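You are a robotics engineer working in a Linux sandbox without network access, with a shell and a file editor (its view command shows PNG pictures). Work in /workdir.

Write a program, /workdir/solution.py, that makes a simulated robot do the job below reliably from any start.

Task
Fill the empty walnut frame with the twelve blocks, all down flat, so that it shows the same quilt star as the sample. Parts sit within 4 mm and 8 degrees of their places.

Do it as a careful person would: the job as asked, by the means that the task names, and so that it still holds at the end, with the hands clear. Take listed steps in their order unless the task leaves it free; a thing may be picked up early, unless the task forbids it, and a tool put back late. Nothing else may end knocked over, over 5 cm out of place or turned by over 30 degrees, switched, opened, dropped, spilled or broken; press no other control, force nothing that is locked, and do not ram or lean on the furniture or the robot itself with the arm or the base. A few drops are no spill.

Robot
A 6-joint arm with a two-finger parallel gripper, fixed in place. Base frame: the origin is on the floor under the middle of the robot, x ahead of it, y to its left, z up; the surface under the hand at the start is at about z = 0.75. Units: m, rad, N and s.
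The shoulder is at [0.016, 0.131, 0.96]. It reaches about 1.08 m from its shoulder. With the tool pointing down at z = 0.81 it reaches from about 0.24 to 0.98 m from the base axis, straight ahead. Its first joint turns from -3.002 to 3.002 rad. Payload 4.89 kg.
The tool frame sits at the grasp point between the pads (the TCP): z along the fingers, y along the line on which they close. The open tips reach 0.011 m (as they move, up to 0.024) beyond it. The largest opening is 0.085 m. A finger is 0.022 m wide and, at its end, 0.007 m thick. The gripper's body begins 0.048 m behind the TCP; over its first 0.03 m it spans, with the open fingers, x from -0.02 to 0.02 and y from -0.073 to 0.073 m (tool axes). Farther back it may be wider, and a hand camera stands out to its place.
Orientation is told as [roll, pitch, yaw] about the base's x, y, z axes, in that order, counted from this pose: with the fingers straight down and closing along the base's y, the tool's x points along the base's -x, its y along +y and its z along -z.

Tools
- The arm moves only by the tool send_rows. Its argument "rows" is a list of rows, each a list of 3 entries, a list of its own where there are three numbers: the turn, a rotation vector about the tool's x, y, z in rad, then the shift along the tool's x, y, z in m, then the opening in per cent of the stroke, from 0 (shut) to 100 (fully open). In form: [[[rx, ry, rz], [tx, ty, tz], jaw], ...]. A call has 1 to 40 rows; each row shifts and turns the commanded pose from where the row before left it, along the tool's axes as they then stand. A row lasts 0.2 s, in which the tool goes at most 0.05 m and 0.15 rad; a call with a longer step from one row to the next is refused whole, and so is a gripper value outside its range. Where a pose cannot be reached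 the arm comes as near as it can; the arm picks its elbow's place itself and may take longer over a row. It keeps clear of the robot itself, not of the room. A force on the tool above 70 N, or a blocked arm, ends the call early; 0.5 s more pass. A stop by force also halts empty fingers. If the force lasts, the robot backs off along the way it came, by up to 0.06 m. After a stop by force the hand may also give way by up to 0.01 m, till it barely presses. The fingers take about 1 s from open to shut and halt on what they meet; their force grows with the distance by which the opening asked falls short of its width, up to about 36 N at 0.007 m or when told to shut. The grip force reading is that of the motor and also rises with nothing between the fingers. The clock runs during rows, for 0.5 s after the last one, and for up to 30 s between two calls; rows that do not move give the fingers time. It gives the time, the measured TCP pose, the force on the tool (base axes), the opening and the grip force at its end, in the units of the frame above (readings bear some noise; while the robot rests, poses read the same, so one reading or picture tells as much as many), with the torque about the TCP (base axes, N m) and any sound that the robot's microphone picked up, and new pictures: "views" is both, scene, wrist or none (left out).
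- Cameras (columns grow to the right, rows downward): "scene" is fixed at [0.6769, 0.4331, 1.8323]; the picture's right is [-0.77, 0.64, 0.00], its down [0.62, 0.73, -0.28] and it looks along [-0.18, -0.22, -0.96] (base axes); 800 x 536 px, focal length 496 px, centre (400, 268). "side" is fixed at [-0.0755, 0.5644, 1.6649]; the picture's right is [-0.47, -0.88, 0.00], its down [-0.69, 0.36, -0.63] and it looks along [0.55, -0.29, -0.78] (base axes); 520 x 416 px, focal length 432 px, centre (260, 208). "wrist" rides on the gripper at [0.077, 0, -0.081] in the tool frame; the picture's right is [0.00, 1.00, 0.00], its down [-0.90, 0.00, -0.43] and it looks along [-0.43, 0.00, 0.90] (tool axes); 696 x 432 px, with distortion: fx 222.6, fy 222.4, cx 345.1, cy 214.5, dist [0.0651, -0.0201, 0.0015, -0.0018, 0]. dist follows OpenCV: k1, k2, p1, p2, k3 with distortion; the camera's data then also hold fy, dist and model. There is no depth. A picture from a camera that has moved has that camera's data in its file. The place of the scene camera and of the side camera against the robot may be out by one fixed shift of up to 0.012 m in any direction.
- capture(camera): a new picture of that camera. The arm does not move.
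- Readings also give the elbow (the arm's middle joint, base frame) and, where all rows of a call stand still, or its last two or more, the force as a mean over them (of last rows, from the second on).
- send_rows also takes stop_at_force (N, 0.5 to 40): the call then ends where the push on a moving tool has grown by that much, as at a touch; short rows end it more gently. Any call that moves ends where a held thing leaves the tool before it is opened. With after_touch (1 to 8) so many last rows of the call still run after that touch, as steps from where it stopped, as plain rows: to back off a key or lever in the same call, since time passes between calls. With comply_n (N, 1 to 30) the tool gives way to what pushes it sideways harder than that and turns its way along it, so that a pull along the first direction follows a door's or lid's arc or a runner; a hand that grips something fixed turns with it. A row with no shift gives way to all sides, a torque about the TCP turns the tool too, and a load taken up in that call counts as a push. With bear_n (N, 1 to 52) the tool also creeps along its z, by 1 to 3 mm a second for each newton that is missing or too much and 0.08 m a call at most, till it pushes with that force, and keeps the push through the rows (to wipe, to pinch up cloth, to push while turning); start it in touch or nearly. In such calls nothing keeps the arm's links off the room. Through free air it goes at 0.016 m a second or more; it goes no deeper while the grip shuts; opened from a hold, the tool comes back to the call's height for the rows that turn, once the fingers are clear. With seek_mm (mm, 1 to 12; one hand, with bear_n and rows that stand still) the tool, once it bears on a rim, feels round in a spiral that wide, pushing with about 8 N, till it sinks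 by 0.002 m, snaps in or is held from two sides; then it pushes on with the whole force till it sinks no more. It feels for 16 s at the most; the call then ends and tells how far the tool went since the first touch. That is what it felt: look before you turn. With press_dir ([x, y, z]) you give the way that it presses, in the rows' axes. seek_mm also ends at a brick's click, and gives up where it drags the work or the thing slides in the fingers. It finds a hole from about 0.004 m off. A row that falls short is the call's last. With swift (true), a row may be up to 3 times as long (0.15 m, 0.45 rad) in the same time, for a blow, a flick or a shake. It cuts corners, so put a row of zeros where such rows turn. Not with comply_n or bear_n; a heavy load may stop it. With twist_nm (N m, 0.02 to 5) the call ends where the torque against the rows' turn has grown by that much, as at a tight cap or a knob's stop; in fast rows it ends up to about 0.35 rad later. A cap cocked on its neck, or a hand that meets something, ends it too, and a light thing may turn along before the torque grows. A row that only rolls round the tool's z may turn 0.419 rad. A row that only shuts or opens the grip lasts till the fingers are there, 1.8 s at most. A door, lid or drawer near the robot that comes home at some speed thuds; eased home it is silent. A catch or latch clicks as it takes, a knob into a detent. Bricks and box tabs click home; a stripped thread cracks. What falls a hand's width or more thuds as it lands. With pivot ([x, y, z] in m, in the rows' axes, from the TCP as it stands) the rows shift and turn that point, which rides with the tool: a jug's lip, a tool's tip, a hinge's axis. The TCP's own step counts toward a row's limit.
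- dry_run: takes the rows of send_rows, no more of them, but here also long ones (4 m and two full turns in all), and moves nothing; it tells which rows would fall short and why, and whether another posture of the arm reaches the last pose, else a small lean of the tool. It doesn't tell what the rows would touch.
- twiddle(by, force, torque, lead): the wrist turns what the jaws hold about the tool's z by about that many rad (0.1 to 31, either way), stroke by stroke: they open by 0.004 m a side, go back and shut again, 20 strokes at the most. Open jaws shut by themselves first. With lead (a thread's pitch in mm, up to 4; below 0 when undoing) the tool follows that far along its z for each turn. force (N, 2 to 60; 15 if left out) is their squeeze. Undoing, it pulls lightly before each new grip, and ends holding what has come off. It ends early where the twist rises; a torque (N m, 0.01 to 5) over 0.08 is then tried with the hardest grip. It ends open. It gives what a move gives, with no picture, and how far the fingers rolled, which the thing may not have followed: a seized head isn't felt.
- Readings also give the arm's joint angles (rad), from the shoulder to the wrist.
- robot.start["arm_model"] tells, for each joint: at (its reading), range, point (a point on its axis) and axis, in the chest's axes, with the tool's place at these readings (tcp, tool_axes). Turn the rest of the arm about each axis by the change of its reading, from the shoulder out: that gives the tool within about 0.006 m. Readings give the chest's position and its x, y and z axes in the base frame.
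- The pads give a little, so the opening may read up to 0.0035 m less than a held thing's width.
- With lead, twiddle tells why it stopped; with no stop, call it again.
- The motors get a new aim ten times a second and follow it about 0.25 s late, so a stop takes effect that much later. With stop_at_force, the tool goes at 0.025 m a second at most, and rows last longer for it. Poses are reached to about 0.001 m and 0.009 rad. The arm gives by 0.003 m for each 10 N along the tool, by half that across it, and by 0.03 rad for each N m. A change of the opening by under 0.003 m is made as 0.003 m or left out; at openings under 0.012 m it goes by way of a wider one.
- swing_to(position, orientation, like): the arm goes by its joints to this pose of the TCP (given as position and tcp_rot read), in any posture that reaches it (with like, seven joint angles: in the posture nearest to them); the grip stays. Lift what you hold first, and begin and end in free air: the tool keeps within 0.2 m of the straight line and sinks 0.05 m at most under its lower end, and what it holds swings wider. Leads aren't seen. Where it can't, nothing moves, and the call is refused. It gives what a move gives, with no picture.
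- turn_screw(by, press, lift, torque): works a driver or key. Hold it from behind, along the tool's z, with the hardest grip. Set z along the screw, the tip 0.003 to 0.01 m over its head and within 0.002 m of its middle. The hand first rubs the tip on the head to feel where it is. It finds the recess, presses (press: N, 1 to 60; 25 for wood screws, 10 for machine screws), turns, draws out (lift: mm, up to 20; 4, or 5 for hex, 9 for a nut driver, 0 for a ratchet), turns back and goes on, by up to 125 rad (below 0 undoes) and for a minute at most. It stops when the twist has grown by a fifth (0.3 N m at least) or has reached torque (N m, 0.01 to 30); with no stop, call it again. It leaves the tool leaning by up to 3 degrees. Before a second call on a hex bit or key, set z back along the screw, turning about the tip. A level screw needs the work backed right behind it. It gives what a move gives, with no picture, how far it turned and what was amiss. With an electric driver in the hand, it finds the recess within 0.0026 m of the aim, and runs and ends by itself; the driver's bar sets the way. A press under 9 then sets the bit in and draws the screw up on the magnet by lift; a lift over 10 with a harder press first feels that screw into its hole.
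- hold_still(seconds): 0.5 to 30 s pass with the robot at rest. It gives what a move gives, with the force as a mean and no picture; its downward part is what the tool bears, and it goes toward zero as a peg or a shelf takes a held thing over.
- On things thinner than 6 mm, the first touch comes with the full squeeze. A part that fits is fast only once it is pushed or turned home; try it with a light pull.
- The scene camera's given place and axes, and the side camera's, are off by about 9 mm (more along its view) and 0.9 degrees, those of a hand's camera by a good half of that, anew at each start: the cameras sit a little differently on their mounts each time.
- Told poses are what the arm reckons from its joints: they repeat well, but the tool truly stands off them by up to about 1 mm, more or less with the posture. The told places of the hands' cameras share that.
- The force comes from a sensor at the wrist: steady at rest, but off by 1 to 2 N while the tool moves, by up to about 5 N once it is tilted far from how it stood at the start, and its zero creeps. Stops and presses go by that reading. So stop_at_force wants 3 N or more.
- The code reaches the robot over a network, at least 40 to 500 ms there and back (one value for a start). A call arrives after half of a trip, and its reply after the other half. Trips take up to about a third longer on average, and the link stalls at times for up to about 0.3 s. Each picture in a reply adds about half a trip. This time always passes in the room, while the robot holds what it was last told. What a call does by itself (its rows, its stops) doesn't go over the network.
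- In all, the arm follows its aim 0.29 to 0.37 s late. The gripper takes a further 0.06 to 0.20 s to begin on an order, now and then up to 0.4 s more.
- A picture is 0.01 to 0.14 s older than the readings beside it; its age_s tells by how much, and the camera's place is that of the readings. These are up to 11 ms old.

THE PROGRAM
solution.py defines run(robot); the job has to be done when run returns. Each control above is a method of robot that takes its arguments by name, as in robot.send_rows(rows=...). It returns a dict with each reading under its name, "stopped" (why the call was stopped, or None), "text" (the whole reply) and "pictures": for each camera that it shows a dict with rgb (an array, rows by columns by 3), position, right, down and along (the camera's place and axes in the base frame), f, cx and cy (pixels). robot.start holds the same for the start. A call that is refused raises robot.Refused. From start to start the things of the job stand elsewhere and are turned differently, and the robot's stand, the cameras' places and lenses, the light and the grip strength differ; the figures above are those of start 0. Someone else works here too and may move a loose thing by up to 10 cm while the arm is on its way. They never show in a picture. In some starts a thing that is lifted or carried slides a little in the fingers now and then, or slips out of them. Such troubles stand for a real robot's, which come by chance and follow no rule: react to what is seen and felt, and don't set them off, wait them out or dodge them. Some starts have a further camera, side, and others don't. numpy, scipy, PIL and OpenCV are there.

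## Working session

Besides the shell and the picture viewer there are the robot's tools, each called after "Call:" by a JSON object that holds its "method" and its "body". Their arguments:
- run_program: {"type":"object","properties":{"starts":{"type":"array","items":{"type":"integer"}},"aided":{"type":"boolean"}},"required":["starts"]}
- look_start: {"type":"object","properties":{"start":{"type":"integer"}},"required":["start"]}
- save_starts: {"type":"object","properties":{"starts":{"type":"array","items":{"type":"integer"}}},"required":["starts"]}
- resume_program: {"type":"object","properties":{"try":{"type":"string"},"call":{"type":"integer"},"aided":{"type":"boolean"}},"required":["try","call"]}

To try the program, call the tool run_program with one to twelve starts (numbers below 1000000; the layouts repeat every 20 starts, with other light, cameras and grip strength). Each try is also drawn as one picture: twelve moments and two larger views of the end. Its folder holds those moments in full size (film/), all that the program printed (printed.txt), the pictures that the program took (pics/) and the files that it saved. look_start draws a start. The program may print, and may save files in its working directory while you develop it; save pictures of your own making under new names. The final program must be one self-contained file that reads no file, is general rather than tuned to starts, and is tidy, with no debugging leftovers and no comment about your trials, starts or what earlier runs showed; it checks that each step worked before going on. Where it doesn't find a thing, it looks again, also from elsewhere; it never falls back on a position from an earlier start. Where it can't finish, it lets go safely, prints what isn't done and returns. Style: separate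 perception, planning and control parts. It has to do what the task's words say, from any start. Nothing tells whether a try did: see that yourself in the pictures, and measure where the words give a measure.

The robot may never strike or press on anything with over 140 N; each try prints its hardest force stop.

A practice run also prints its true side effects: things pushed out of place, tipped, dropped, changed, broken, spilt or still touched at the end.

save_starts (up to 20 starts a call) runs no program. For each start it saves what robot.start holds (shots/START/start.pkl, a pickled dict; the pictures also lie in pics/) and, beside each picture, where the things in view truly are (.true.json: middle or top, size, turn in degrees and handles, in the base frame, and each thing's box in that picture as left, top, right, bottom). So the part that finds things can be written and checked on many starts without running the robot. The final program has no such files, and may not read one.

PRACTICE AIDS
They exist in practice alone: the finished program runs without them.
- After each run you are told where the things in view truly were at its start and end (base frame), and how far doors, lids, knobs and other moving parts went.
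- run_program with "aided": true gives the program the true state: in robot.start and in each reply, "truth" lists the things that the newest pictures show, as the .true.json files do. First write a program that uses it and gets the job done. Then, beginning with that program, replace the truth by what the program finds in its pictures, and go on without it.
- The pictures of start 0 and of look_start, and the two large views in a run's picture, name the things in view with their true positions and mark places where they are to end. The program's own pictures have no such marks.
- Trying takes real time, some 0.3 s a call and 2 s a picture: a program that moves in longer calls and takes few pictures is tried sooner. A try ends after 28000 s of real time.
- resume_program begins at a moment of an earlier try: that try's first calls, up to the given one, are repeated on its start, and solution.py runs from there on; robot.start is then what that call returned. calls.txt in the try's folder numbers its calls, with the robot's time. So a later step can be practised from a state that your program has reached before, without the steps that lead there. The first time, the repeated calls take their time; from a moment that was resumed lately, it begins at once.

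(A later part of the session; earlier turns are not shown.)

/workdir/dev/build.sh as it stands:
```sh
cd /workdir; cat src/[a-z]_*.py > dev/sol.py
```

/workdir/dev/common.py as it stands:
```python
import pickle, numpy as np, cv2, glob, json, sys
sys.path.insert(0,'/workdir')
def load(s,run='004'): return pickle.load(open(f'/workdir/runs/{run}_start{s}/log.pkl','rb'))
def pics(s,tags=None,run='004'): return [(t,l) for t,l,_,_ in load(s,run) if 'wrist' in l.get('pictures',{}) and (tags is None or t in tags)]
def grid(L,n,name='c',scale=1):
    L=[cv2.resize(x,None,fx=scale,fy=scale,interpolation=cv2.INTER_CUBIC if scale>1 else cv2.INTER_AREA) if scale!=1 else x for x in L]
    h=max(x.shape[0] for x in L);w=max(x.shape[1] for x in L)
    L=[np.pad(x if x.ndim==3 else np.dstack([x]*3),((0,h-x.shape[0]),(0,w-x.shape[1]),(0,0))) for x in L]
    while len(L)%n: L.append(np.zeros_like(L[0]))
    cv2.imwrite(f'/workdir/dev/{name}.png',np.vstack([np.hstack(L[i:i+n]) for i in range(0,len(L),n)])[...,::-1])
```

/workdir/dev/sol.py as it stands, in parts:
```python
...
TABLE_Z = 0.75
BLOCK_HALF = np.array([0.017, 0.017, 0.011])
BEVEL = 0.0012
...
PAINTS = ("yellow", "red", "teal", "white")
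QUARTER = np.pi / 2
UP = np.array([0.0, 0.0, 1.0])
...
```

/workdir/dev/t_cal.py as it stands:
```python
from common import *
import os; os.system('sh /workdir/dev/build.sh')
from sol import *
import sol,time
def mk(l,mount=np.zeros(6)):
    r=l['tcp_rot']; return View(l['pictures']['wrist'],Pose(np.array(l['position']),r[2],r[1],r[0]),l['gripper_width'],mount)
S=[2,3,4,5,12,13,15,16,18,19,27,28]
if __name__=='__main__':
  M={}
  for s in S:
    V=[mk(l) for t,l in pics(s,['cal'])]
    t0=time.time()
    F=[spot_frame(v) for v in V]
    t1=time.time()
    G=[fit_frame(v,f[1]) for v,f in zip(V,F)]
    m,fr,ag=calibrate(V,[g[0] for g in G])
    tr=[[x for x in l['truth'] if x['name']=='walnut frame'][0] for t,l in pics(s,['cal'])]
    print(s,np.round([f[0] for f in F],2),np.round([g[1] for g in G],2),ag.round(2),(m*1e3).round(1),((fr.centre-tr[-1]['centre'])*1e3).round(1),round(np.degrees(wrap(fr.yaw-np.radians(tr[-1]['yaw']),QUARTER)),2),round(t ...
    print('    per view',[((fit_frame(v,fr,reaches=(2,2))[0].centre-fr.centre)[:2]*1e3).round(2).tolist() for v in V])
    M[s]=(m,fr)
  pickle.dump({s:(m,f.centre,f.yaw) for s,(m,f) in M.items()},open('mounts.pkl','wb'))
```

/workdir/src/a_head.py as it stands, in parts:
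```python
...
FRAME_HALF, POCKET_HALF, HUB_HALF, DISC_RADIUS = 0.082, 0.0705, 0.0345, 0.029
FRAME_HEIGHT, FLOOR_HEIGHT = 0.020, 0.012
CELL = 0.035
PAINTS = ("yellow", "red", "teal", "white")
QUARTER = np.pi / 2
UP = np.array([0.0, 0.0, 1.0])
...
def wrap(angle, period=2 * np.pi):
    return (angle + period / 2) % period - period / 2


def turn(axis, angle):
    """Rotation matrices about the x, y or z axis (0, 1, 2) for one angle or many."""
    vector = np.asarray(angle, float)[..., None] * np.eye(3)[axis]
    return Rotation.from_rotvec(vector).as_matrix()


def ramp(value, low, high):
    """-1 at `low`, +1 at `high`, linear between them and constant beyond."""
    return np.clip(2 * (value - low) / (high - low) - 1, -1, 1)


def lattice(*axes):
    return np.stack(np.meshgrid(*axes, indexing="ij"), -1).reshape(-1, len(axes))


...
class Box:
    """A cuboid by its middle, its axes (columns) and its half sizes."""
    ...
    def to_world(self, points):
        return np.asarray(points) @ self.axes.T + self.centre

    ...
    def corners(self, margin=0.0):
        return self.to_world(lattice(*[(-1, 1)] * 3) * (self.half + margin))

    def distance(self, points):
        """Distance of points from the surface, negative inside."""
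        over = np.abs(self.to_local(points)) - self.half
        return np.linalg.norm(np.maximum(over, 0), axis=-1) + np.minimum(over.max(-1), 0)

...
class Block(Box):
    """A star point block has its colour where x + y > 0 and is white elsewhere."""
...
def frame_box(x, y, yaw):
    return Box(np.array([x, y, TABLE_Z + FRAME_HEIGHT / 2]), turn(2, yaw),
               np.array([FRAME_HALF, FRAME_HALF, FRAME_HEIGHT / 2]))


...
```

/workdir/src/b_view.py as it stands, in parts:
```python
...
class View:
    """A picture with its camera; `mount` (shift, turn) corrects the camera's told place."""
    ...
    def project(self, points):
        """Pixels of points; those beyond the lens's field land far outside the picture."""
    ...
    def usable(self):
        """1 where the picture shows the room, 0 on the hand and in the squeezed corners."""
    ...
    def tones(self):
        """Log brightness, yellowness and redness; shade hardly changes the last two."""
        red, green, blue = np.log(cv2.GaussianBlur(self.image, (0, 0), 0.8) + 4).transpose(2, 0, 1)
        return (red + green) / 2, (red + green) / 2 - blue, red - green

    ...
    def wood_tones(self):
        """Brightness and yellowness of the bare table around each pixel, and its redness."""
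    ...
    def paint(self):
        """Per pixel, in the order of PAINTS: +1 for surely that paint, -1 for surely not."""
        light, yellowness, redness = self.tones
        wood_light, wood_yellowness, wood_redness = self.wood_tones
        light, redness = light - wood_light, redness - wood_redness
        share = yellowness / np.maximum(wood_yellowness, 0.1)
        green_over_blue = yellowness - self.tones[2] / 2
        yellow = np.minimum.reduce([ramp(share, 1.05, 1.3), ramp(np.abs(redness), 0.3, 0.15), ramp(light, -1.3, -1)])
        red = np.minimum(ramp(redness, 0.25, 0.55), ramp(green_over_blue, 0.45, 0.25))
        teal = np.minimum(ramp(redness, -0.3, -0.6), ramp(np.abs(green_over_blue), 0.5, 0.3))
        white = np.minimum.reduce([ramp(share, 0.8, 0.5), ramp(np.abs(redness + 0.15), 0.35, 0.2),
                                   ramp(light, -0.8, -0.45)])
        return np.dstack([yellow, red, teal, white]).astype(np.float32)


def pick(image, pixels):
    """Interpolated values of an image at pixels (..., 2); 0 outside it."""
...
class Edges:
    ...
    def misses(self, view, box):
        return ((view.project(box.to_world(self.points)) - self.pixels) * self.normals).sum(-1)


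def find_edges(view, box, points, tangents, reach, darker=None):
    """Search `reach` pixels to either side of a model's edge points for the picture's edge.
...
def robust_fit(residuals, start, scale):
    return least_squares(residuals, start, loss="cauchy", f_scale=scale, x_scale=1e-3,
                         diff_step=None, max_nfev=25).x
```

View /workdir/dev/c.png

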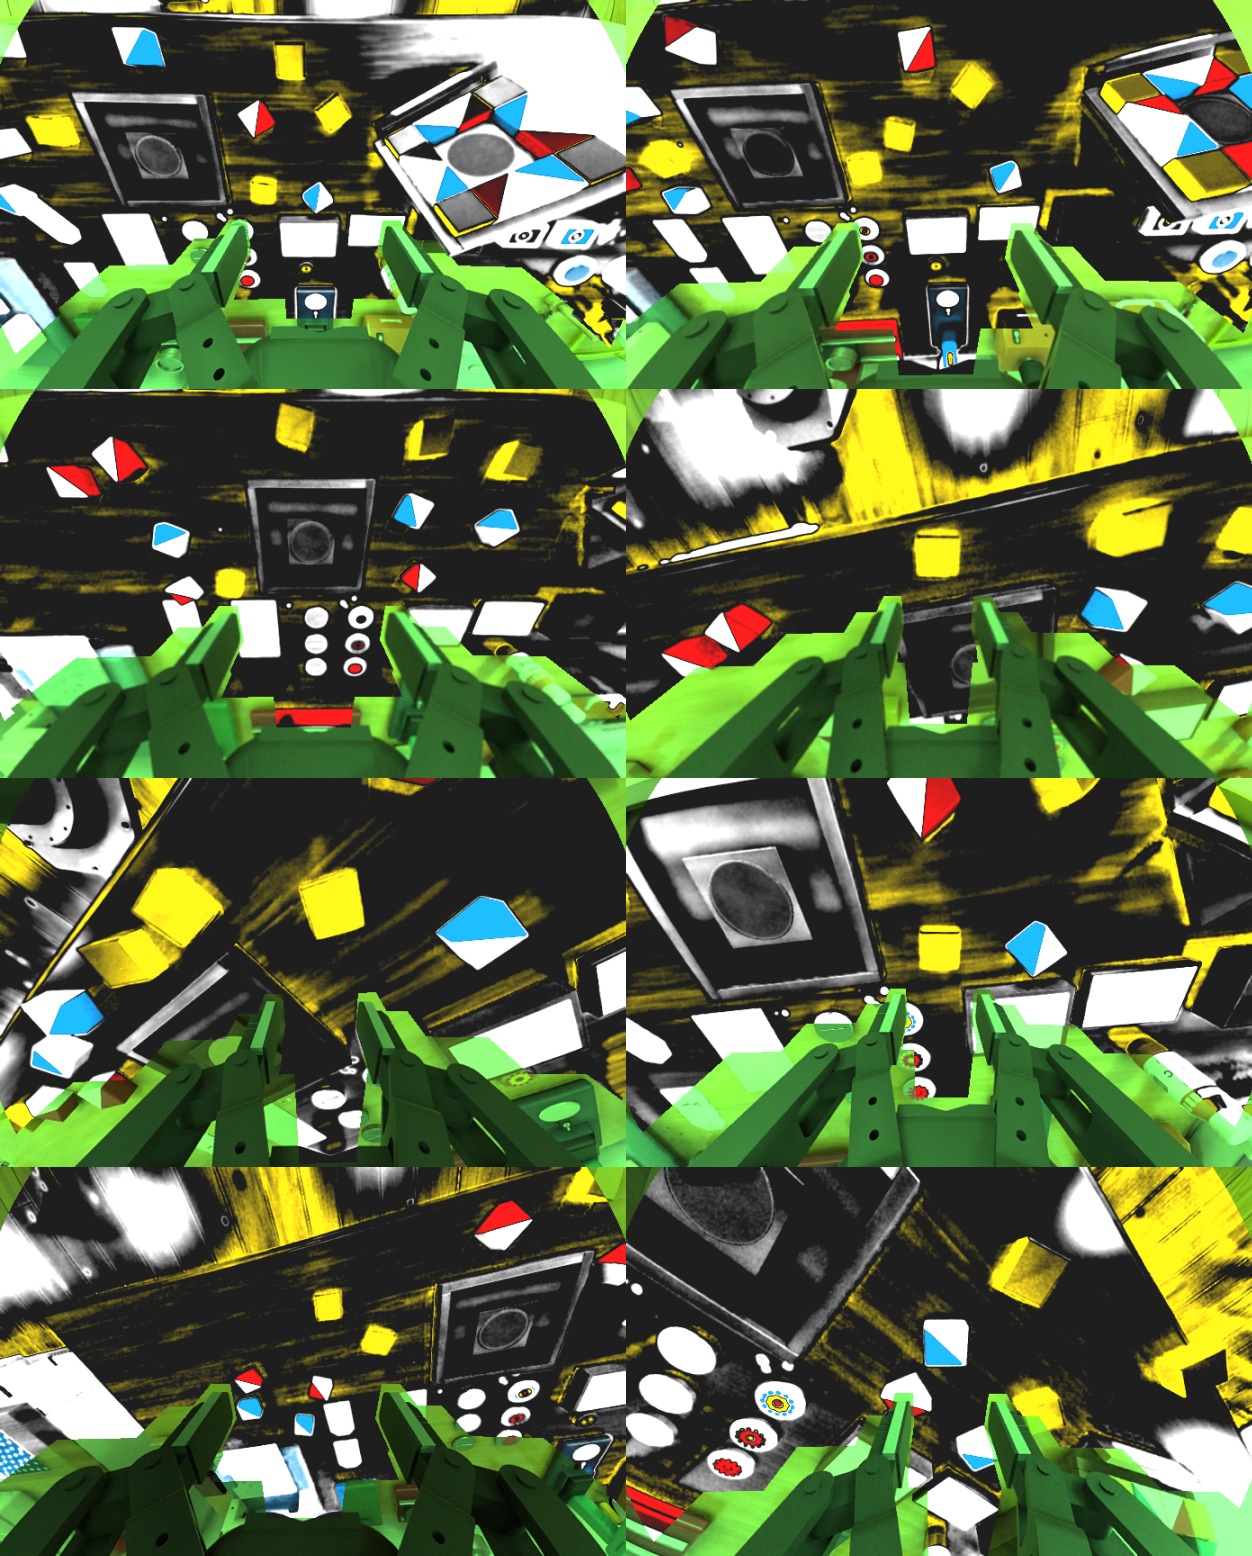

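```bash
cd /workdir; python3 - <<'E'
s=open('src/b_view.py').read()
s=s.replace('''        red = np.minimum(ramp(redness, 0.25, 0.55), ramp(green_over_blue, 0.45, 0.25))
''','''        red_over_green = 2 * np.exp(light) * np.sinh(self.tones[2] / 2)
        red = np.minimum(np.maximum(ramp(redness, 0.3, 0.6), ramp(red_over_green, 0.25, 0.45)),
                         ramp(green_over_blue, 0.4, 0.2))
''')
s=s.replace("ramp(share, 1.05, 1.3)","ramp(share, 1.05, 1.35)")
s=s.replace('''        return np.dstack([yellow, red, teal, white]).astype(np.float32)
''','''        return (np.dstack([yellow, red, teal, white]) * self.usable[..., None]).astype(np.float32)

    @cached_property
    def grain(self):
        """Per pixel, the direction across the edge there as (cos, sin) of twice its angle."""
        logs = np.log(cv2.GaussianBlur(self.image, (0, 0), 0.8) + 20)
        dx, dy = (cv2.Sobel(logs, -1, *order, scale=1 / 8) for order in ((1, 0), (0, 1)))
        xx, yy, xy = (dx * dx).mean(-1), (dy * dy).mean(-1), (dx * dy).mean(-1)
        power = xx + yy
        floor = 0.018 ** 2 + 2 * np.median(power) + 0.5 * cv2.dilate(power, np.ones((3, 3)))
        field = np.dstack([xx - yy, 2 * xy]) * (1.5 * self.usable / (power + floor))[..., None]
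        return cv2.GaussianBlur(field.astype(np.float32), (0, 0), 0.8)
''')
open('src/b_view.py','w').write(s)
E
cat > src/d_block.py <<'E'


# ---- the blocks ----------------------------------------------------------------------

@lru_cache
def block_faces(spacing):
    """Sample points on a block's faces, their normals, and whether they bear its colour."""
    points, normals = [], []
    for axis, sign in product(range(3), (-1, 1)):
        counts = np.round(2 * BLOCK_HALF / spacing).astype(int)
        ticks = [(np.arange(n) + 0.5) * 2 * half / n - half for n, half in zip(counts, BLOCK_HALF)]
        ticks[axis] = [sign * BLOCK_HALF[axis]]
        points.append(lattice(*ticks))
        normals.append(np.tile(sign * np.eye(3)[axis], (len(points[-1]), 1)))
    points, normals = np.concatenate(points), np.concatenate(normals)
    off_seam = np.abs(points[:, 0] + points[:, 1]) > 1e-4
    return points[off_seam], normals[off_seam], (points[:, 0] + points[:, 1] > 0)[off_seam]


@lru_cache
def block_lines(two_tone):
    """Sample points on a block's edges and seams, their tangents and the faces that meet there."""
    unit, rows = np.eye(3), []
    shares = np.linspace(-0.8, 0.8, 6)
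    for along in range(3):
        a, b = (along + 1) % 3, (along + 2) % 3
        for sign_a, sign_b, share in product((-1, 1), (-1, 1), shares):
            point = (sign_a * unit[a] + sign_b * unit[b]) * (BLOCK_HALF - BEVEL / 3)
            rows.append((point + share * unit[along] * BLOCK_HALF, unit[along], sign_a * unit[a], sign_b * unit[b]))
    for sign, share in product((-1, 1), shares) if two_tone else ():
        rows.append((np.array([share, -share, sign]) * BLOCK_HALF, np.array([0.7, -0.7, 0]), sign * UP, sign * UP))
    return [np.array(column) for column in zip(*rows)]


def paint_match(view, colour, centres, axes, spacing=0.0043, swell=0.0):
    """For many poses: the summed paint agreement and the seen and whole area, in block faces."""
    points, normals, coloured = block_faces(spacing)
    points = points * (1 + swell / BLOCK_HALF)
    sight = np.einsum("ni,nij->nj", view.eye - centres, axes)
    sight /= np.linalg.norm(sight, axis=1, keepdims=True)
    area = np.maximum(sight @ normals.T, 0) * (spacing / (2 * BLOCK_HALF[0])) ** 2
    facing = area.any(0)
    pixels = view.project(centres[:, None] + points[facing] @ axes.transpose(0, 2, 1))
    paint, area = pick(view.paint, pixels), area[:, facing]
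    white = PAINTS.index("yellow" if colour == "yellow" else "white")
    value = np.where(coloured[facing], paint[..., PAINTS.index(colour)], paint[..., white])
    return (area * value).sum(1), (area * pick(view.usable, pixels)).sum(1), area.sum(1)


def edge_match(view, colour, centres, axes):
    """For many poses: how well the picture's edges run along the block's, 0 to about 1."""
    points, tangents, first, second = block_lines(colour != "yellow")
    sight = np.einsum("ni,nij->nj", view.eye - centres, axes)[:, None] - points
    shows_first, shows_second = (sight * first).sum(-1) > 0, (sight * second).sum(-1) > 0
    crease = shows_first & shows_second & (first != second).any(1)
    weight = (shows_first | shows_second) * np.where(crease, 0.4, 1.0)
    pixels, ahead = (view.project(centres[:, None] + p @ axes.transpose(0, 2, 1))
                     for p in (points, points + 1e-3 * tangents))
    du, dv = np.moveaxis(ahead - pixels, -1, 0)
    length = np.hypot(du, dv) + 1e-9
    grain = pick(view.grain, pixels)
    value = (grain[..., 0] * (dv * dv - du * du) - grain[..., 1] * 2 * du * dv) / length ** 2
    return (weight * length * value).sum(1) / (weight * length).sum(1)


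def block_match(views, colour, centres, axes):
    return np.mean([paint_match(view, colour, centres, axes)[0] / 1.4 + edge_match(view, colour, centres, axes)
                    for view in views], axis=0)


def climb(score, start, spread, rounds, count, shrink=0.65):
    """Maximise a score of many parameter rows by ever narrower random search."""
    random = np.random.default_rng(0)
    best, spread = np.array(start, float), np.array(spread, float)
    for _ in range(rounds):
        trials = best + spread * random.normal(size=(count, len(best))) * (np.arange(count) > 0)[:, None]
        values = score(trials)
        best, spread = trials[values.argmax()], spread * shrink
    return best, values.max()


def views_of(point, views, count=3):
    """The nearest views that show the surroundings of a point."""
    around = point + lattice(*[(-0.012, 0.012)] * 3)
    showing = [view for view in views if pick(view.usable, view.project(around)).mean() > 0.6]
    return sorted(showing, key=lambda view: np.linalg.norm(view.eye - point))[:count]


def fit_flat_block(views, colour, near, radius=0.015):
    """The block lying flat with its middle near a point, at that point's height."""
    def poses(rows):
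        return np.c_[rows[:, :2], np.full(len(rows), near[2])], turn(2, rows[:, 2])

    offsets = np.linspace(-radius, radius, 7)
    yaws = np.arange(0, QUARTER, 0.27) if colour == "yellow" else np.arange(0, 2 * np.pi, 0.4)
    rows = lattice(near[0] + offsets, near[1] + offsets, yaws)
    rough = sum(paint_match(view, colour, *poses(rows), spacing=0.0068)[0] for view in views[:2])
    starts = [rows[rough.argmax()]]
    if colour == "yellow":
        starts = [starts[0] + [0, 0, extra] for extra in (-0.5, 0, 0.5)]

    def score(trials):
        return block_match(views, colour, *poses(trials))

    row = max((climb(score, start, (0.003, 0.003, 0.15), 3, 50) for start in starts), key=lambda r: r[1])[0]
    centres, axes = poses(climb(score, row, (0.001, 0.001, 0.06), 4, 40)[0][None])
    return Block(centres[0], axes[0], BLOCK_HALF, colour)


def block_evidence(view, block):
    """Paint agreement, its excess over the surroundings, and edge agreement, where it is seen."""
    pose = block.centre[None], block.axes[None]
    inside, seen, whole = (value[0] for value in paint_match(view, block.colour, *pose))
    swollen, swollen_seen, _ = (value[0] for value in paint_match(view, block.colour, *pose, swell=0.008))
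    inside /= max(seen, 0.05)
    around = (swollen / max(swollen_seen, 0.05) - 0.4 * inside) / 0.6
    return np.array([inside, inside - around, edge_match(view, block.colour, *pose)[0] * whole / max(seen, 0.05)])


def paint_spots(view, colour, middle, extent):
    """Places around a point where a block's worth of that paint stands out."""
    step, height = 0.003, TABLE_Z + 1.5 * BLOCK_HALF[2]
    x, y = (middle[i] + np.arange(-extent[i], extent[i], step) for i in (0, 1))
    places = lattice(x, y, [height])
    paint = pick(view.paint, view.project(places))[:, PAINTS.index(colour)].reshape(len(x), len(y))
    seen = pick(view.usable, view.project(places)).reshape(paint.shape)
    share = (paint + seen) / 2
    contrast = cv2.GaussianBlur(share, (0, 0), 0.008 / step) - cv2.GaussianBlur(share, (0, 0), 0.03 / step)
    peaks = np.flatnonzero((contrast == cv2.dilate(contrast, np.ones((9, 9)))) & (contrast > 0.15))
    return [(contrast.flat[peak], places[peak]) for peak in peaks]
E
cd dev; cat > t_blocks.py <<'E'
from t_cal import *
M=pickle.load(open('mounts.pkl','rb'))
def truth_blocks(l): return [x for x in l['truth'] if 'block' in x['name']]
if __name__=='__main__':
  good=[];bad=[]
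  for s in S:
    m,c,yaw=M[s]; P=pics(s,['survey']); V=[mk(l,m) for t,l in P]
    T={tuple(x['centre']):x for t,l in pics(s) for x in truth_blocks(l)}; T=list(T.values())
    t0=time.time(); found=set(); n=0
    for colour in PAINTS[:3]:
        spots=sorted([sp for v in V for sp in paint_spots(v,colour,c,(0.24,0.55))],key=lambda x:-x[0])
        done=[]
        for q,p in spots:
            if any(np.linalg.norm(p[:2]-d[:2])<0.022 for d in done): continue
            p=np.r_[p[:2],0.761]; vs=views_of(p,V)
            if not vs: continue
            b=fit_flat_block(vs,colour,p); n+=1
            ev=np.array([block_evidence(v,b) for v in vs])
            d=[np.linalg.norm(b.centre[:2]-x['centre'][:2]) for x in T]; k=int(np.argmin(d))
            done.append(p)
            if d[k]<0.005:
                done.append(b.centre);found.add(k); good.append((s,colour,d[k]*1e3,np.degrees(wrap(b.yaw-np.radians(T[k]['yaw']),QUARTER)),len(vs),*ev.mean(0)))
            else: bad.append((s,colour,d[k]*1e3,0,len(vs),*ev.mean(0),*(b.centre-c)[:2]))
    print(s,len(found),len(T),n,round(time.time()-t0,1),[np.round(np.array(T[k]['centre'])-c,2) for k in range(len(T)) if k not in found])
  f=lambda r:' '.join(f'{x:.2f}' if isinstance(x,float) else str(x) for x in r)
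  for col in PAINTS[:3]:
    A=np.array([g[2:] for g in good if g[1]==col]); print(col,len(A),'\n',np.percentile(A,[0,5,50,100],axis=0).round(2))
  print('worst good');[print(f(g)) for g in sorted(good,key=lambda g:g[7]+g[5]/2)[:8]]
  print('best bad');[print(f(g)) for g in sorted(bad,key=lambda g:-g[7]-g[5]/2)[:14]]
E
python3 t_blocks.py
```

```text
2 10 12 53 6.0 [array([-0.16,  0.35,  0.  ]), array([-0.14,  0.2 ,  0.  ])]
3 12 12 50 5.1 []
4 11 12 52 6.1 [array([-0.11,  0.26,  0.  ])]
5 12 12 58 6.6 []
12 12 12 42 5.6 []
13 12 12 45 5.3 []
15 12 12 46 4.9 []
16 12 12 43 4.1 []
18 11 12 48 6.6 [array([ 0.05, -0.26,  0.  ])]
19 12 12 42 4.7 []
27 12 12 44 5.5 []
28 12 12 51 6.4 []
yellow 59 
 [[  0.28 -18.73   2.     0.02   0.81   0.22]
 [  0.33  -1.64   2.     0.26   1.05   0.35]
 [  1.29   0.2    2.     0.88   1.46   0.5 ]
 [  4.76  11.63   3.     0.99   1.98   0.73]]
red 46 
 [[ 0.08 -2.71  1.    0.28  1.24  0.37]
 [ 0.22 -1.75  2.    0.34  1.37  0.43]
 [ 1.12 -0.01  2.5   0.7   1.73  0.56]
 [ 4.44  1.81  3.    0.9   1.9   0.66]]
teal 49 
 [[ 0.12 -2.48  1.    0.59  1.43  0.39]
 [ 0.37 -1.5   2.    0.67  1.61  0.48]
 [ 1.27  0.13  2.    0.81  1.82  0.62]
 [ 3.59  3.23  3.    0.99  2.11  0.76]]
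worst good
18 red 3.91 1.81 3 0.32 1.24 0.37
5 yellow 3.90 -18.73 3 0.69 1.27 0.22
12 yellow 0.30 0.12 2 0.02 0.89 0.57
2 red 4.44 0.61 2 0.34 1.43 0.44
3 yellow 0.79 0.05 2 0.20 1.01 0.52
2 yellow 4.26 10.39 3 0.72 1.29 0.26
12 yellow 0.78 -0.16 2 0.09 0.81 0.58
18 red 3.32 -1.74 3 0.45 1.39 0.42
best bad
16 teal 206.82 0 1 1.00 0.81 0.34 0.02 0.48
12 teal 213.19 0 1 0.90 1.46 0.38 -0.07 0.46
15 yellow 115.85 0 1 0.22 0.84 0.70 -0.18 -0.27
28 red 164.38 0 1 0.96 0.97 0.33 -0.02 0.48
19 teal 155.27 0 1 0.90 1.53 0.36 -0.08 0.44
19 teal 178.80 0 1 1.00 0.57 0.30 -0.01 0.47
12 teal 243.60 0 1 0.99 0.84 0.29 0.01 0.50
3 red 310.79 0 1 0.98 0.51 0.29 -0.04 0.56
5 yellow 149.27 0 1 0.69 1.02 0.41 -0.18 -0.28
3 teal 334.68 0 1 0.95 0.68 0.28 0.03 0.57
15 teal 162.76 0 1 0.89 1.50 0.30 -0.04 0.46
15 teal 209.61 0 1 0.99 0.50 0.24 0.05 0.49
16 teal 180.83 0 1 0.80 1.50 0.32 -0.05 0.47
27 teal 257.00 0 1 1.00 0.85 0.22 0.01 0.52
```

```bash
cd /workdir; cat >> src/d_block.py <<'E'


def is_sure(views, block):
    """Whether the views bear out a block in that pose."""
    inside, excess, edges = np.mean([block_evidence(view, block) for view in views], axis=0)
    least = 0.2 if block.colour != "yellow" else -0.3
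    return inside > least and edges > 0.2 and excess + 2 * edges > 1.65


def find_flat_blocks(views, colour, middle, taken):
    """Blocks of a colour flat on the table, the surest first; none in the `taken` boxes."""
    spots = [spot for view in views for spot in paint_spots(view, colour, middle, SEARCH_EXTENT)]
    tried, found = [], []
    for _, place in sorted(spots, key=lambda spot: -spot[0]):
        place = np.r_[place[:2], TABLE_Z + BLOCK_HALF[2]]
        near = views_of(place, views)
        if not near or any(np.linalg.norm(place - other) < 0.018 for other in tried):
            continue
        if any(box.distance(place) < 0.006 for box in [*taken, *(block for _, block in found)]):
            continue
        tried.append(place)
        block = fit_flat_block(near, colour, place)
        if is_sure(near, block) and all(box.distance(block.centre) > 0.012 for box in taken):
            _, excess, edges = np.mean([block_evidence(view, block) for view in near], axis=0)
            found.append((excess + 2 * edges + 0.3 * min(len(near), 2), block))
    blocks = []
    for _, block in sorted(found, key=lambda item: -item[0]):
        if all(np.linalg.norm(block.centre - other.centre) > 0.028 for other in blocks):
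            blocks.append(block)
    return blocks


def held_edges(view, block, reach):
    """The outline of a held block's front, the back edge of its top, and its seam."""
    axes = block.axes.T @ view.tool.axes
    front = np.eye(3)[np.abs(axes[:, 0]).argmax()] * np.sign(axes[np.abs(axes[:, 0]).argmax(), 0])
    up = -np.eye(3)[np.abs(axes[:, 2]).argmax()] * np.sign(axes[np.abs(axes[:, 2]).argmax(), 2])
    side = np.cross(up, front)
    lines = [((front - up) * BLOCK_HALF, side, 0.75, 9),
             ((up - front) * BLOCK_HALF + front * BEVEL, side, 0.6, 7),
             ((front + side) * BLOCK_HALF, up, 0.6, 4),
             ((front - side) * BLOCK_HALF, up, 0.6, 4)]
    if block.colour != "yellow":
        lines.append((up * BLOCK_HALF, np.array([1.0, -1.0, 0.0]), 0.65, 9))
    points = np.concatenate([middle + np.linspace(-span, span, count)[:, None] * tangent * BLOCK_HALF
                             for middle, tangent, span, count in lines])
    tangents = np.concatenate([np.tile(tangent, (count, 1)) for _, tangent, _, count in lines])
    return find_edges(view, block, points, tangents, reach)


def fit_held_block(view, expected):
    """The block between the fingers, or None, and whether it has slid from where it was taken."""
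    tool = view.tool.axes

    def poses(rows):
        spin = Rotation.from_rotvec(rows[:, 3:] * tool[:, 1]).as_matrix()
        return expected.centre + rows[:, :3] @ tool.T, spin @ expected.axes

    def block_for(row):
        centres, axes = poses(row[None])
        return replace(expected, centre=centres[0], axes=axes[0])

    def score(rows):
        return block_match([view], expected.colour, *poses(rows))

    def refine(row, firmness):
        for reach in (3, 2):
            edges = held_edges(view, block_for(row), reach)
            row = robust_fit(lambda p: np.r_[edges.weights * edges.misses(view, block_for(p)), p * firmness],
                             row, 0.5)
        return row, np.sum(edges.weights * np.exp(-(edges.misses(view, block_for(row)) / 0.7) ** 2)) / len(edges.points)

    firm, firm_fit = refine(climb(score, np.zeros(4), (0.001, 0.0004, 0, 0), 4, 30)[0], [100, 100, 900, 60])
    loose, loose_fit = refine(climb(score, firm, (0.004, 0.0004, 0.004, 0.15), 9, 120, 0.7)[0], [30, 100, 30, 1])
    gain = np.diff(score(np.array([firm, loose])))[0]
    slid = gain > 0.12 or (loose_fit > firm_fit + 0.15 and gain > -0.03)
    row, fit = (loose, loose_fit) if slid else (firm, firm_fit)
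    seen = fit > 0.3 and block_evidence(view, block_for(row))[0] > -0.2
    return (block_for(row) if seen else None), slid
E
cat > src/e_star.py <<'E'


# ---- the star ------------------------------------------------------------------------

CELLS = [cell for cell in product((-1.5, -0.5, 0.5, 1.5), repeat=2) if 1.5 in np.abs(cell)]
DESIGNS = [("yellow", 0)] + list(product(("red", "teal"), range(4)))


def design_match(view, centres, axes):
    """For many poses of a star's face: each cell's agreement with each design, and its share seen."""
    spots = lattice(*[np.linspace(-0.0135, 0.0135, 6)] * 2, [0.0])
    points = (np.c_[CELLS, np.zeros(len(CELLS))][:, None] * CELL + spots).reshape(-1, 3)
    pixels = view.project(centres[:, None] + points @ axes.transpose(0, 2, 1))
    pixels = pixels.reshape(len(centres), len(CELLS), len(spots), 2)
    paint = pick(view.paint, pixels)
    side = np.sign(np.round(turn(2, QUARTER * np.arange(4)) @ [1, 1, 0] @ spots.T, 6)).T
    coloured, white = (side > 0) / np.abs(side).sum(0), (side < 0) / np.abs(side).sum(0)
    matches = [pick(view.warm, pixels).mean(-1, keepdims=True)]
    matches += [paint[..., PAINTS.index(colour)] @ coloured + paint[..., 3] @ white for colour in ("red", "teal")]
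    return np.concatenate(matches, -1), pick(view.usable, pixels).mean(-1)


def spot_sample(views, frame):
    """The place above the table, away from the frame, where red and teal crowd most."""
    step = 0.006
    x, y = np.arange(0.2, 1.2, step), np.arange(-0.7, 1.2, step)
    places = lattice(x, y, [TABLE_Z + 0.09])
    crowd = np.zeros((len(x), len(y)))
    for view in views:
        pixels = view.project(places).reshape(len(x), len(y), 2)
        shares = cv2.GaussianBlur(np.maximum(pick(view.paint, pixels)[..., 1:], 0), (0, 0), 0.03 / step)
        crowd += np.cbrt(shares.min(-1) ** 2 * shares[..., 2])
    crowd = np.where(frame.distance(places) > 0.1, crowd.ravel(), 0)
    return places[crowd.argmax()]


def read_sample(views, near):
    """The sample's face as a flat box and its designs by cell, or None if it can't be read.

    The face's x axis points up its slope and its z axis out of it.
    """
    def poses(rows):
        return rows[:, :3], turn(2, rows[:, 3]) @ turn(1, -rows[:, 4])

    def score(rows, looks):
        centres, axes = poses(rows)
        return sum(design_match(view, centres, axes)[0][..., 1:].max(-1).clip(0).sum(-1) ** 2
                   * (((view.eye - centres) * axes[..., 2]).sum(-1) > 0) for view in looks)

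    random = np.random.default_rng(0)
    heading = np.arctan2(*(near - views[0].eye)[1::-1])
    rows = np.r_[near, heading, 0.8] + random.uniform(-1, 1, (5000, 5)) * [0.045, 0.045, 0.04, 1.2, 0.6]
    rough = np.concatenate([score(part, views[:1]) for part in np.split(rows, 10)])
    fits = [climb(lambda r: score(r, views), row, (0.008, 0.008, 0.008, 0.12, 0.12), 9, 80, 0.78)
            for row in rows[np.argsort(-rough)[:5]]]
    centres, axes = poses(max(fits, key=lambda fit: fit[1])[0][None])
    matches, seen = zip(*(design_match(view, centres, axes) for view in views))
    match = np.sum(matches, axis=0)[0] / np.maximum(np.sum(seen, axis=0)[0], 0.5)[:, None]
    star = {}
    for cell, row in zip(CELLS, match):
        second, best = np.sort(row[1:])[-2:]
        if best > 0.45 and best > second + 0.15:
            star[cell] = DESIGNS[1 + row[1:].argmax()]
        elif best < 0.2 and row[0] > -0.5:
            star[cell] = DESIGNS[0]
    if sorted(colour for colour, _ in star.values()) != sorted(PAINTS[:3] * 4):
        return None
    return Box(centres[0], axes[0], np.array([FRAME_HALF, FRAME_HALF, 0.0])), star


def sample_boxes(face):
    """The room taken by the sample: its board, the foot under it and the prop behind it."""
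    board = Box(face.to_world([0, 0, -0.017]), face.axes, face.half + 0.017 * UP)
    level = turn(2, face.yaw)
    depth = (board.corners() @ level)[:, 0]
    middle, half = board.centre @ level, np.ptp(depth) / 2
    height = board.centre[2] - TABLE_Z
    foot = Box(level @ [middle[0] - 0.005, middle[1], TABLE_Z + 0.012], level, np.array([half + 0.01, FRAME_HALF, 0.012]))
    prop = Box(level @ [middle[0] + half / 2, middle[1], TABLE_Z + height / 2], level,
               np.array([half / 2, 0.06, height / 2]))
    return [board, foot, prop]


def seated(frame, cell, design):
    """The block of that design as it lies when it is down in its cell."""
    centre = [cell[0] * CELL, cell[1] * CELL, FLOOR_HEIGHT - FRAME_HEIGHT / 2 + BLOCK_HALF[2]]
    return Block(frame.to_world(centre), frame.axes @ turn(2, design[1] * QUARTER), BLOCK_HALF, design[0])


def cell_agreement(views, frame, star):
    """For each cell of the frame, how well it shows its design (-1 to 1); NaN where unseen."""
    face = frame.to_world((FLOOR_HEIGHT - FRAME_HEIGHT / 2 + 2 * BLOCK_HALF[2]) * UP)
    matches, seen = zip(*(design_match(view, face[None], frame.axes[None]) for view in views))
    match, seen = np.sum(matches, axis=0)[0], np.sum(seen, axis=0)[0]
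    return {cell: match[i, DESIGNS.index(star[cell])] / seen[i] if seen[i] > 0.6 else np.nan
            for i, cell in enumerate(CELLS)}
E
python3 - <<'E'
s=open('src/b_view.py').read()
s=s.replace('''    @cached_property
    def grain(self):''','''    @cached_property
    def warm(self):
        """Like the yellow paint's map, but only meant to tell it from walnut and other paints."""
        light, yellowness, redness = (tone - wood for tone, wood in zip(self.tones, self.wood_tones))
        share = 1 + yellowness / np.maximum(self.wood_tones[1], 0.1)
        warm = np.minimum.reduce([ramp(share, 0.5, 0.85), ramp(np.abs(redness), 0.35, 0.2), ramp(light, -0.8, -0.5)])
        return (warm * self.usable).astype(np.float32)

    @cached_property
    def bare(self):
        """1 where the picture shows bare wood, so that nothing stands along that ray."""
        light, yellowness, redness = (tone - wood for tone, wood in zip(self.tones, self.wood_tones))
        share = 1 + yellowness / np.maximum(self.wood_tones[1], 0.1)
        wood = (share > 0.7) & (np.abs(redness) < 0.14) & (light > -0.65)
        return cv2.erode((wood * self.usable).astype(np.float32), np.ones((3, 3)))

    @cached_property
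    def grain(self):''')
open('src/b_view.py','w').write(s)
s=open('src/a_head.py').read()
s=s.replace("QUARTER =",'SEARCH_EXTENT = (0.33, 0.62)\nQUARTER =',1)
open('src/a_head.py','w').write(s)
E
cd dev; cat > t_sample.py <<'E'
from t_cal import *
M=pickle.load(open('mounts.pkl','rb'))
for s in S:
    m,c,yaw=M[s]; V=[mk(l,m) for t,l in pics(s,['survey'])]; fr=frame_box(c[0],c[1],yaw)
    d=load(s)[0][1]; V0=[View(d['pictures'][k]) for k in ('scene','side')]+[mk(d,m)]
    t0=time.time()
    near=spot_sample(V+V0,fr)
    vs=views_of(near,V+V0[2:],2)
    r=read_sample(vs,near) if vs else None
    print(s,near-c,len(vs),round(time.time()-t0,1),None if r is None else ((r[0].centre-c).round(3),np.degrees([r[0].yaw,np.arccos(r[0].axes[2,2])]).round(0),''.join(a[0]+str(b) for a,b in r[1].values())))
    if r and s in (15,19): print([ (b.centre.round(3),b.half.round(3),b.corners()[:,2].max().round(3)) for b in sample_boxes(r[0])])
E
python3 t_sample.py
```

```text
2 [-0.031556    0.39661168  0.08      ] 0 1.5 None
3 [-0.04602006  0.3519911   0.08      ] 1 1.2 None
4 [-0.05300302  0.41219117  0.08      ] 0 0.4 None
5 [-0.04800899  0.4457017   0.08      ] 2 1.3 None
12 [-0.08268287  0.41742952  0.08      ] 2 1.5 (array([-0.052,  0.453,  0.085]), array([26., 55.]), 'y0t3r0y0r1t2t0r3y0r2t1y0')
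13 [-0.06440035  0.43462779  0.08      ] 1 1.2 None
15 [0.01327374 0.52809941 0.08      ] 2 1.5 (array([-0.015,  0.461,  0.072]), array([24., 50.]), 'y0t3r0y0r1t2t0r3y0r2t1y0')
[(array([0.627, 0.697, 0.821]), array([0.082, 0.082, 0.017]), np.float64(0.895)), (array([0.623, 0.695, 0.762]), array([0.076, 0.082, 0.012]), np.float64(0.774)), (array([0.657, 0.71 , 0.785]), array([0.033, 0.06 , 0.035]), np.float64(0.821))]
16 [-0.02528026  0.48579211  0.08      ] 1 1.1 (array([-0.033,  0.448,  0.087]), array([16., 55.]), 'y0t3r0y0r1t2t0r3y0r2t1y0')
18 [-0.0210387   0.52300494  0.08      ] 0 0.4 None
19 [-0.06797653  0.383789    0.08      ] 1 1.2 (array([-0.06 ,  0.426,  0.089]), array([25., 57.]), 'y0t3r0y0r1t2t0r3y0r2t1y0')
[(array([0.581, 0.674, 0.84 ]), array([0.082, 0.082, 0.017]), np.float64(0.918)), (array([0.577, 0.672, 0.762]), array([0.069, 0.082, 0.012]), np.float64(0.774)), (array([0.608, 0.687, 0.795]), array([0.03 , 0.06 , 0.045]), np.float64(0.84))]
27 [-0.03191273  0.42812151  0.08      ] 0 0.4 None
28 [-0.08645532  0.46886236  0.08      ] 0 0.4 None
```

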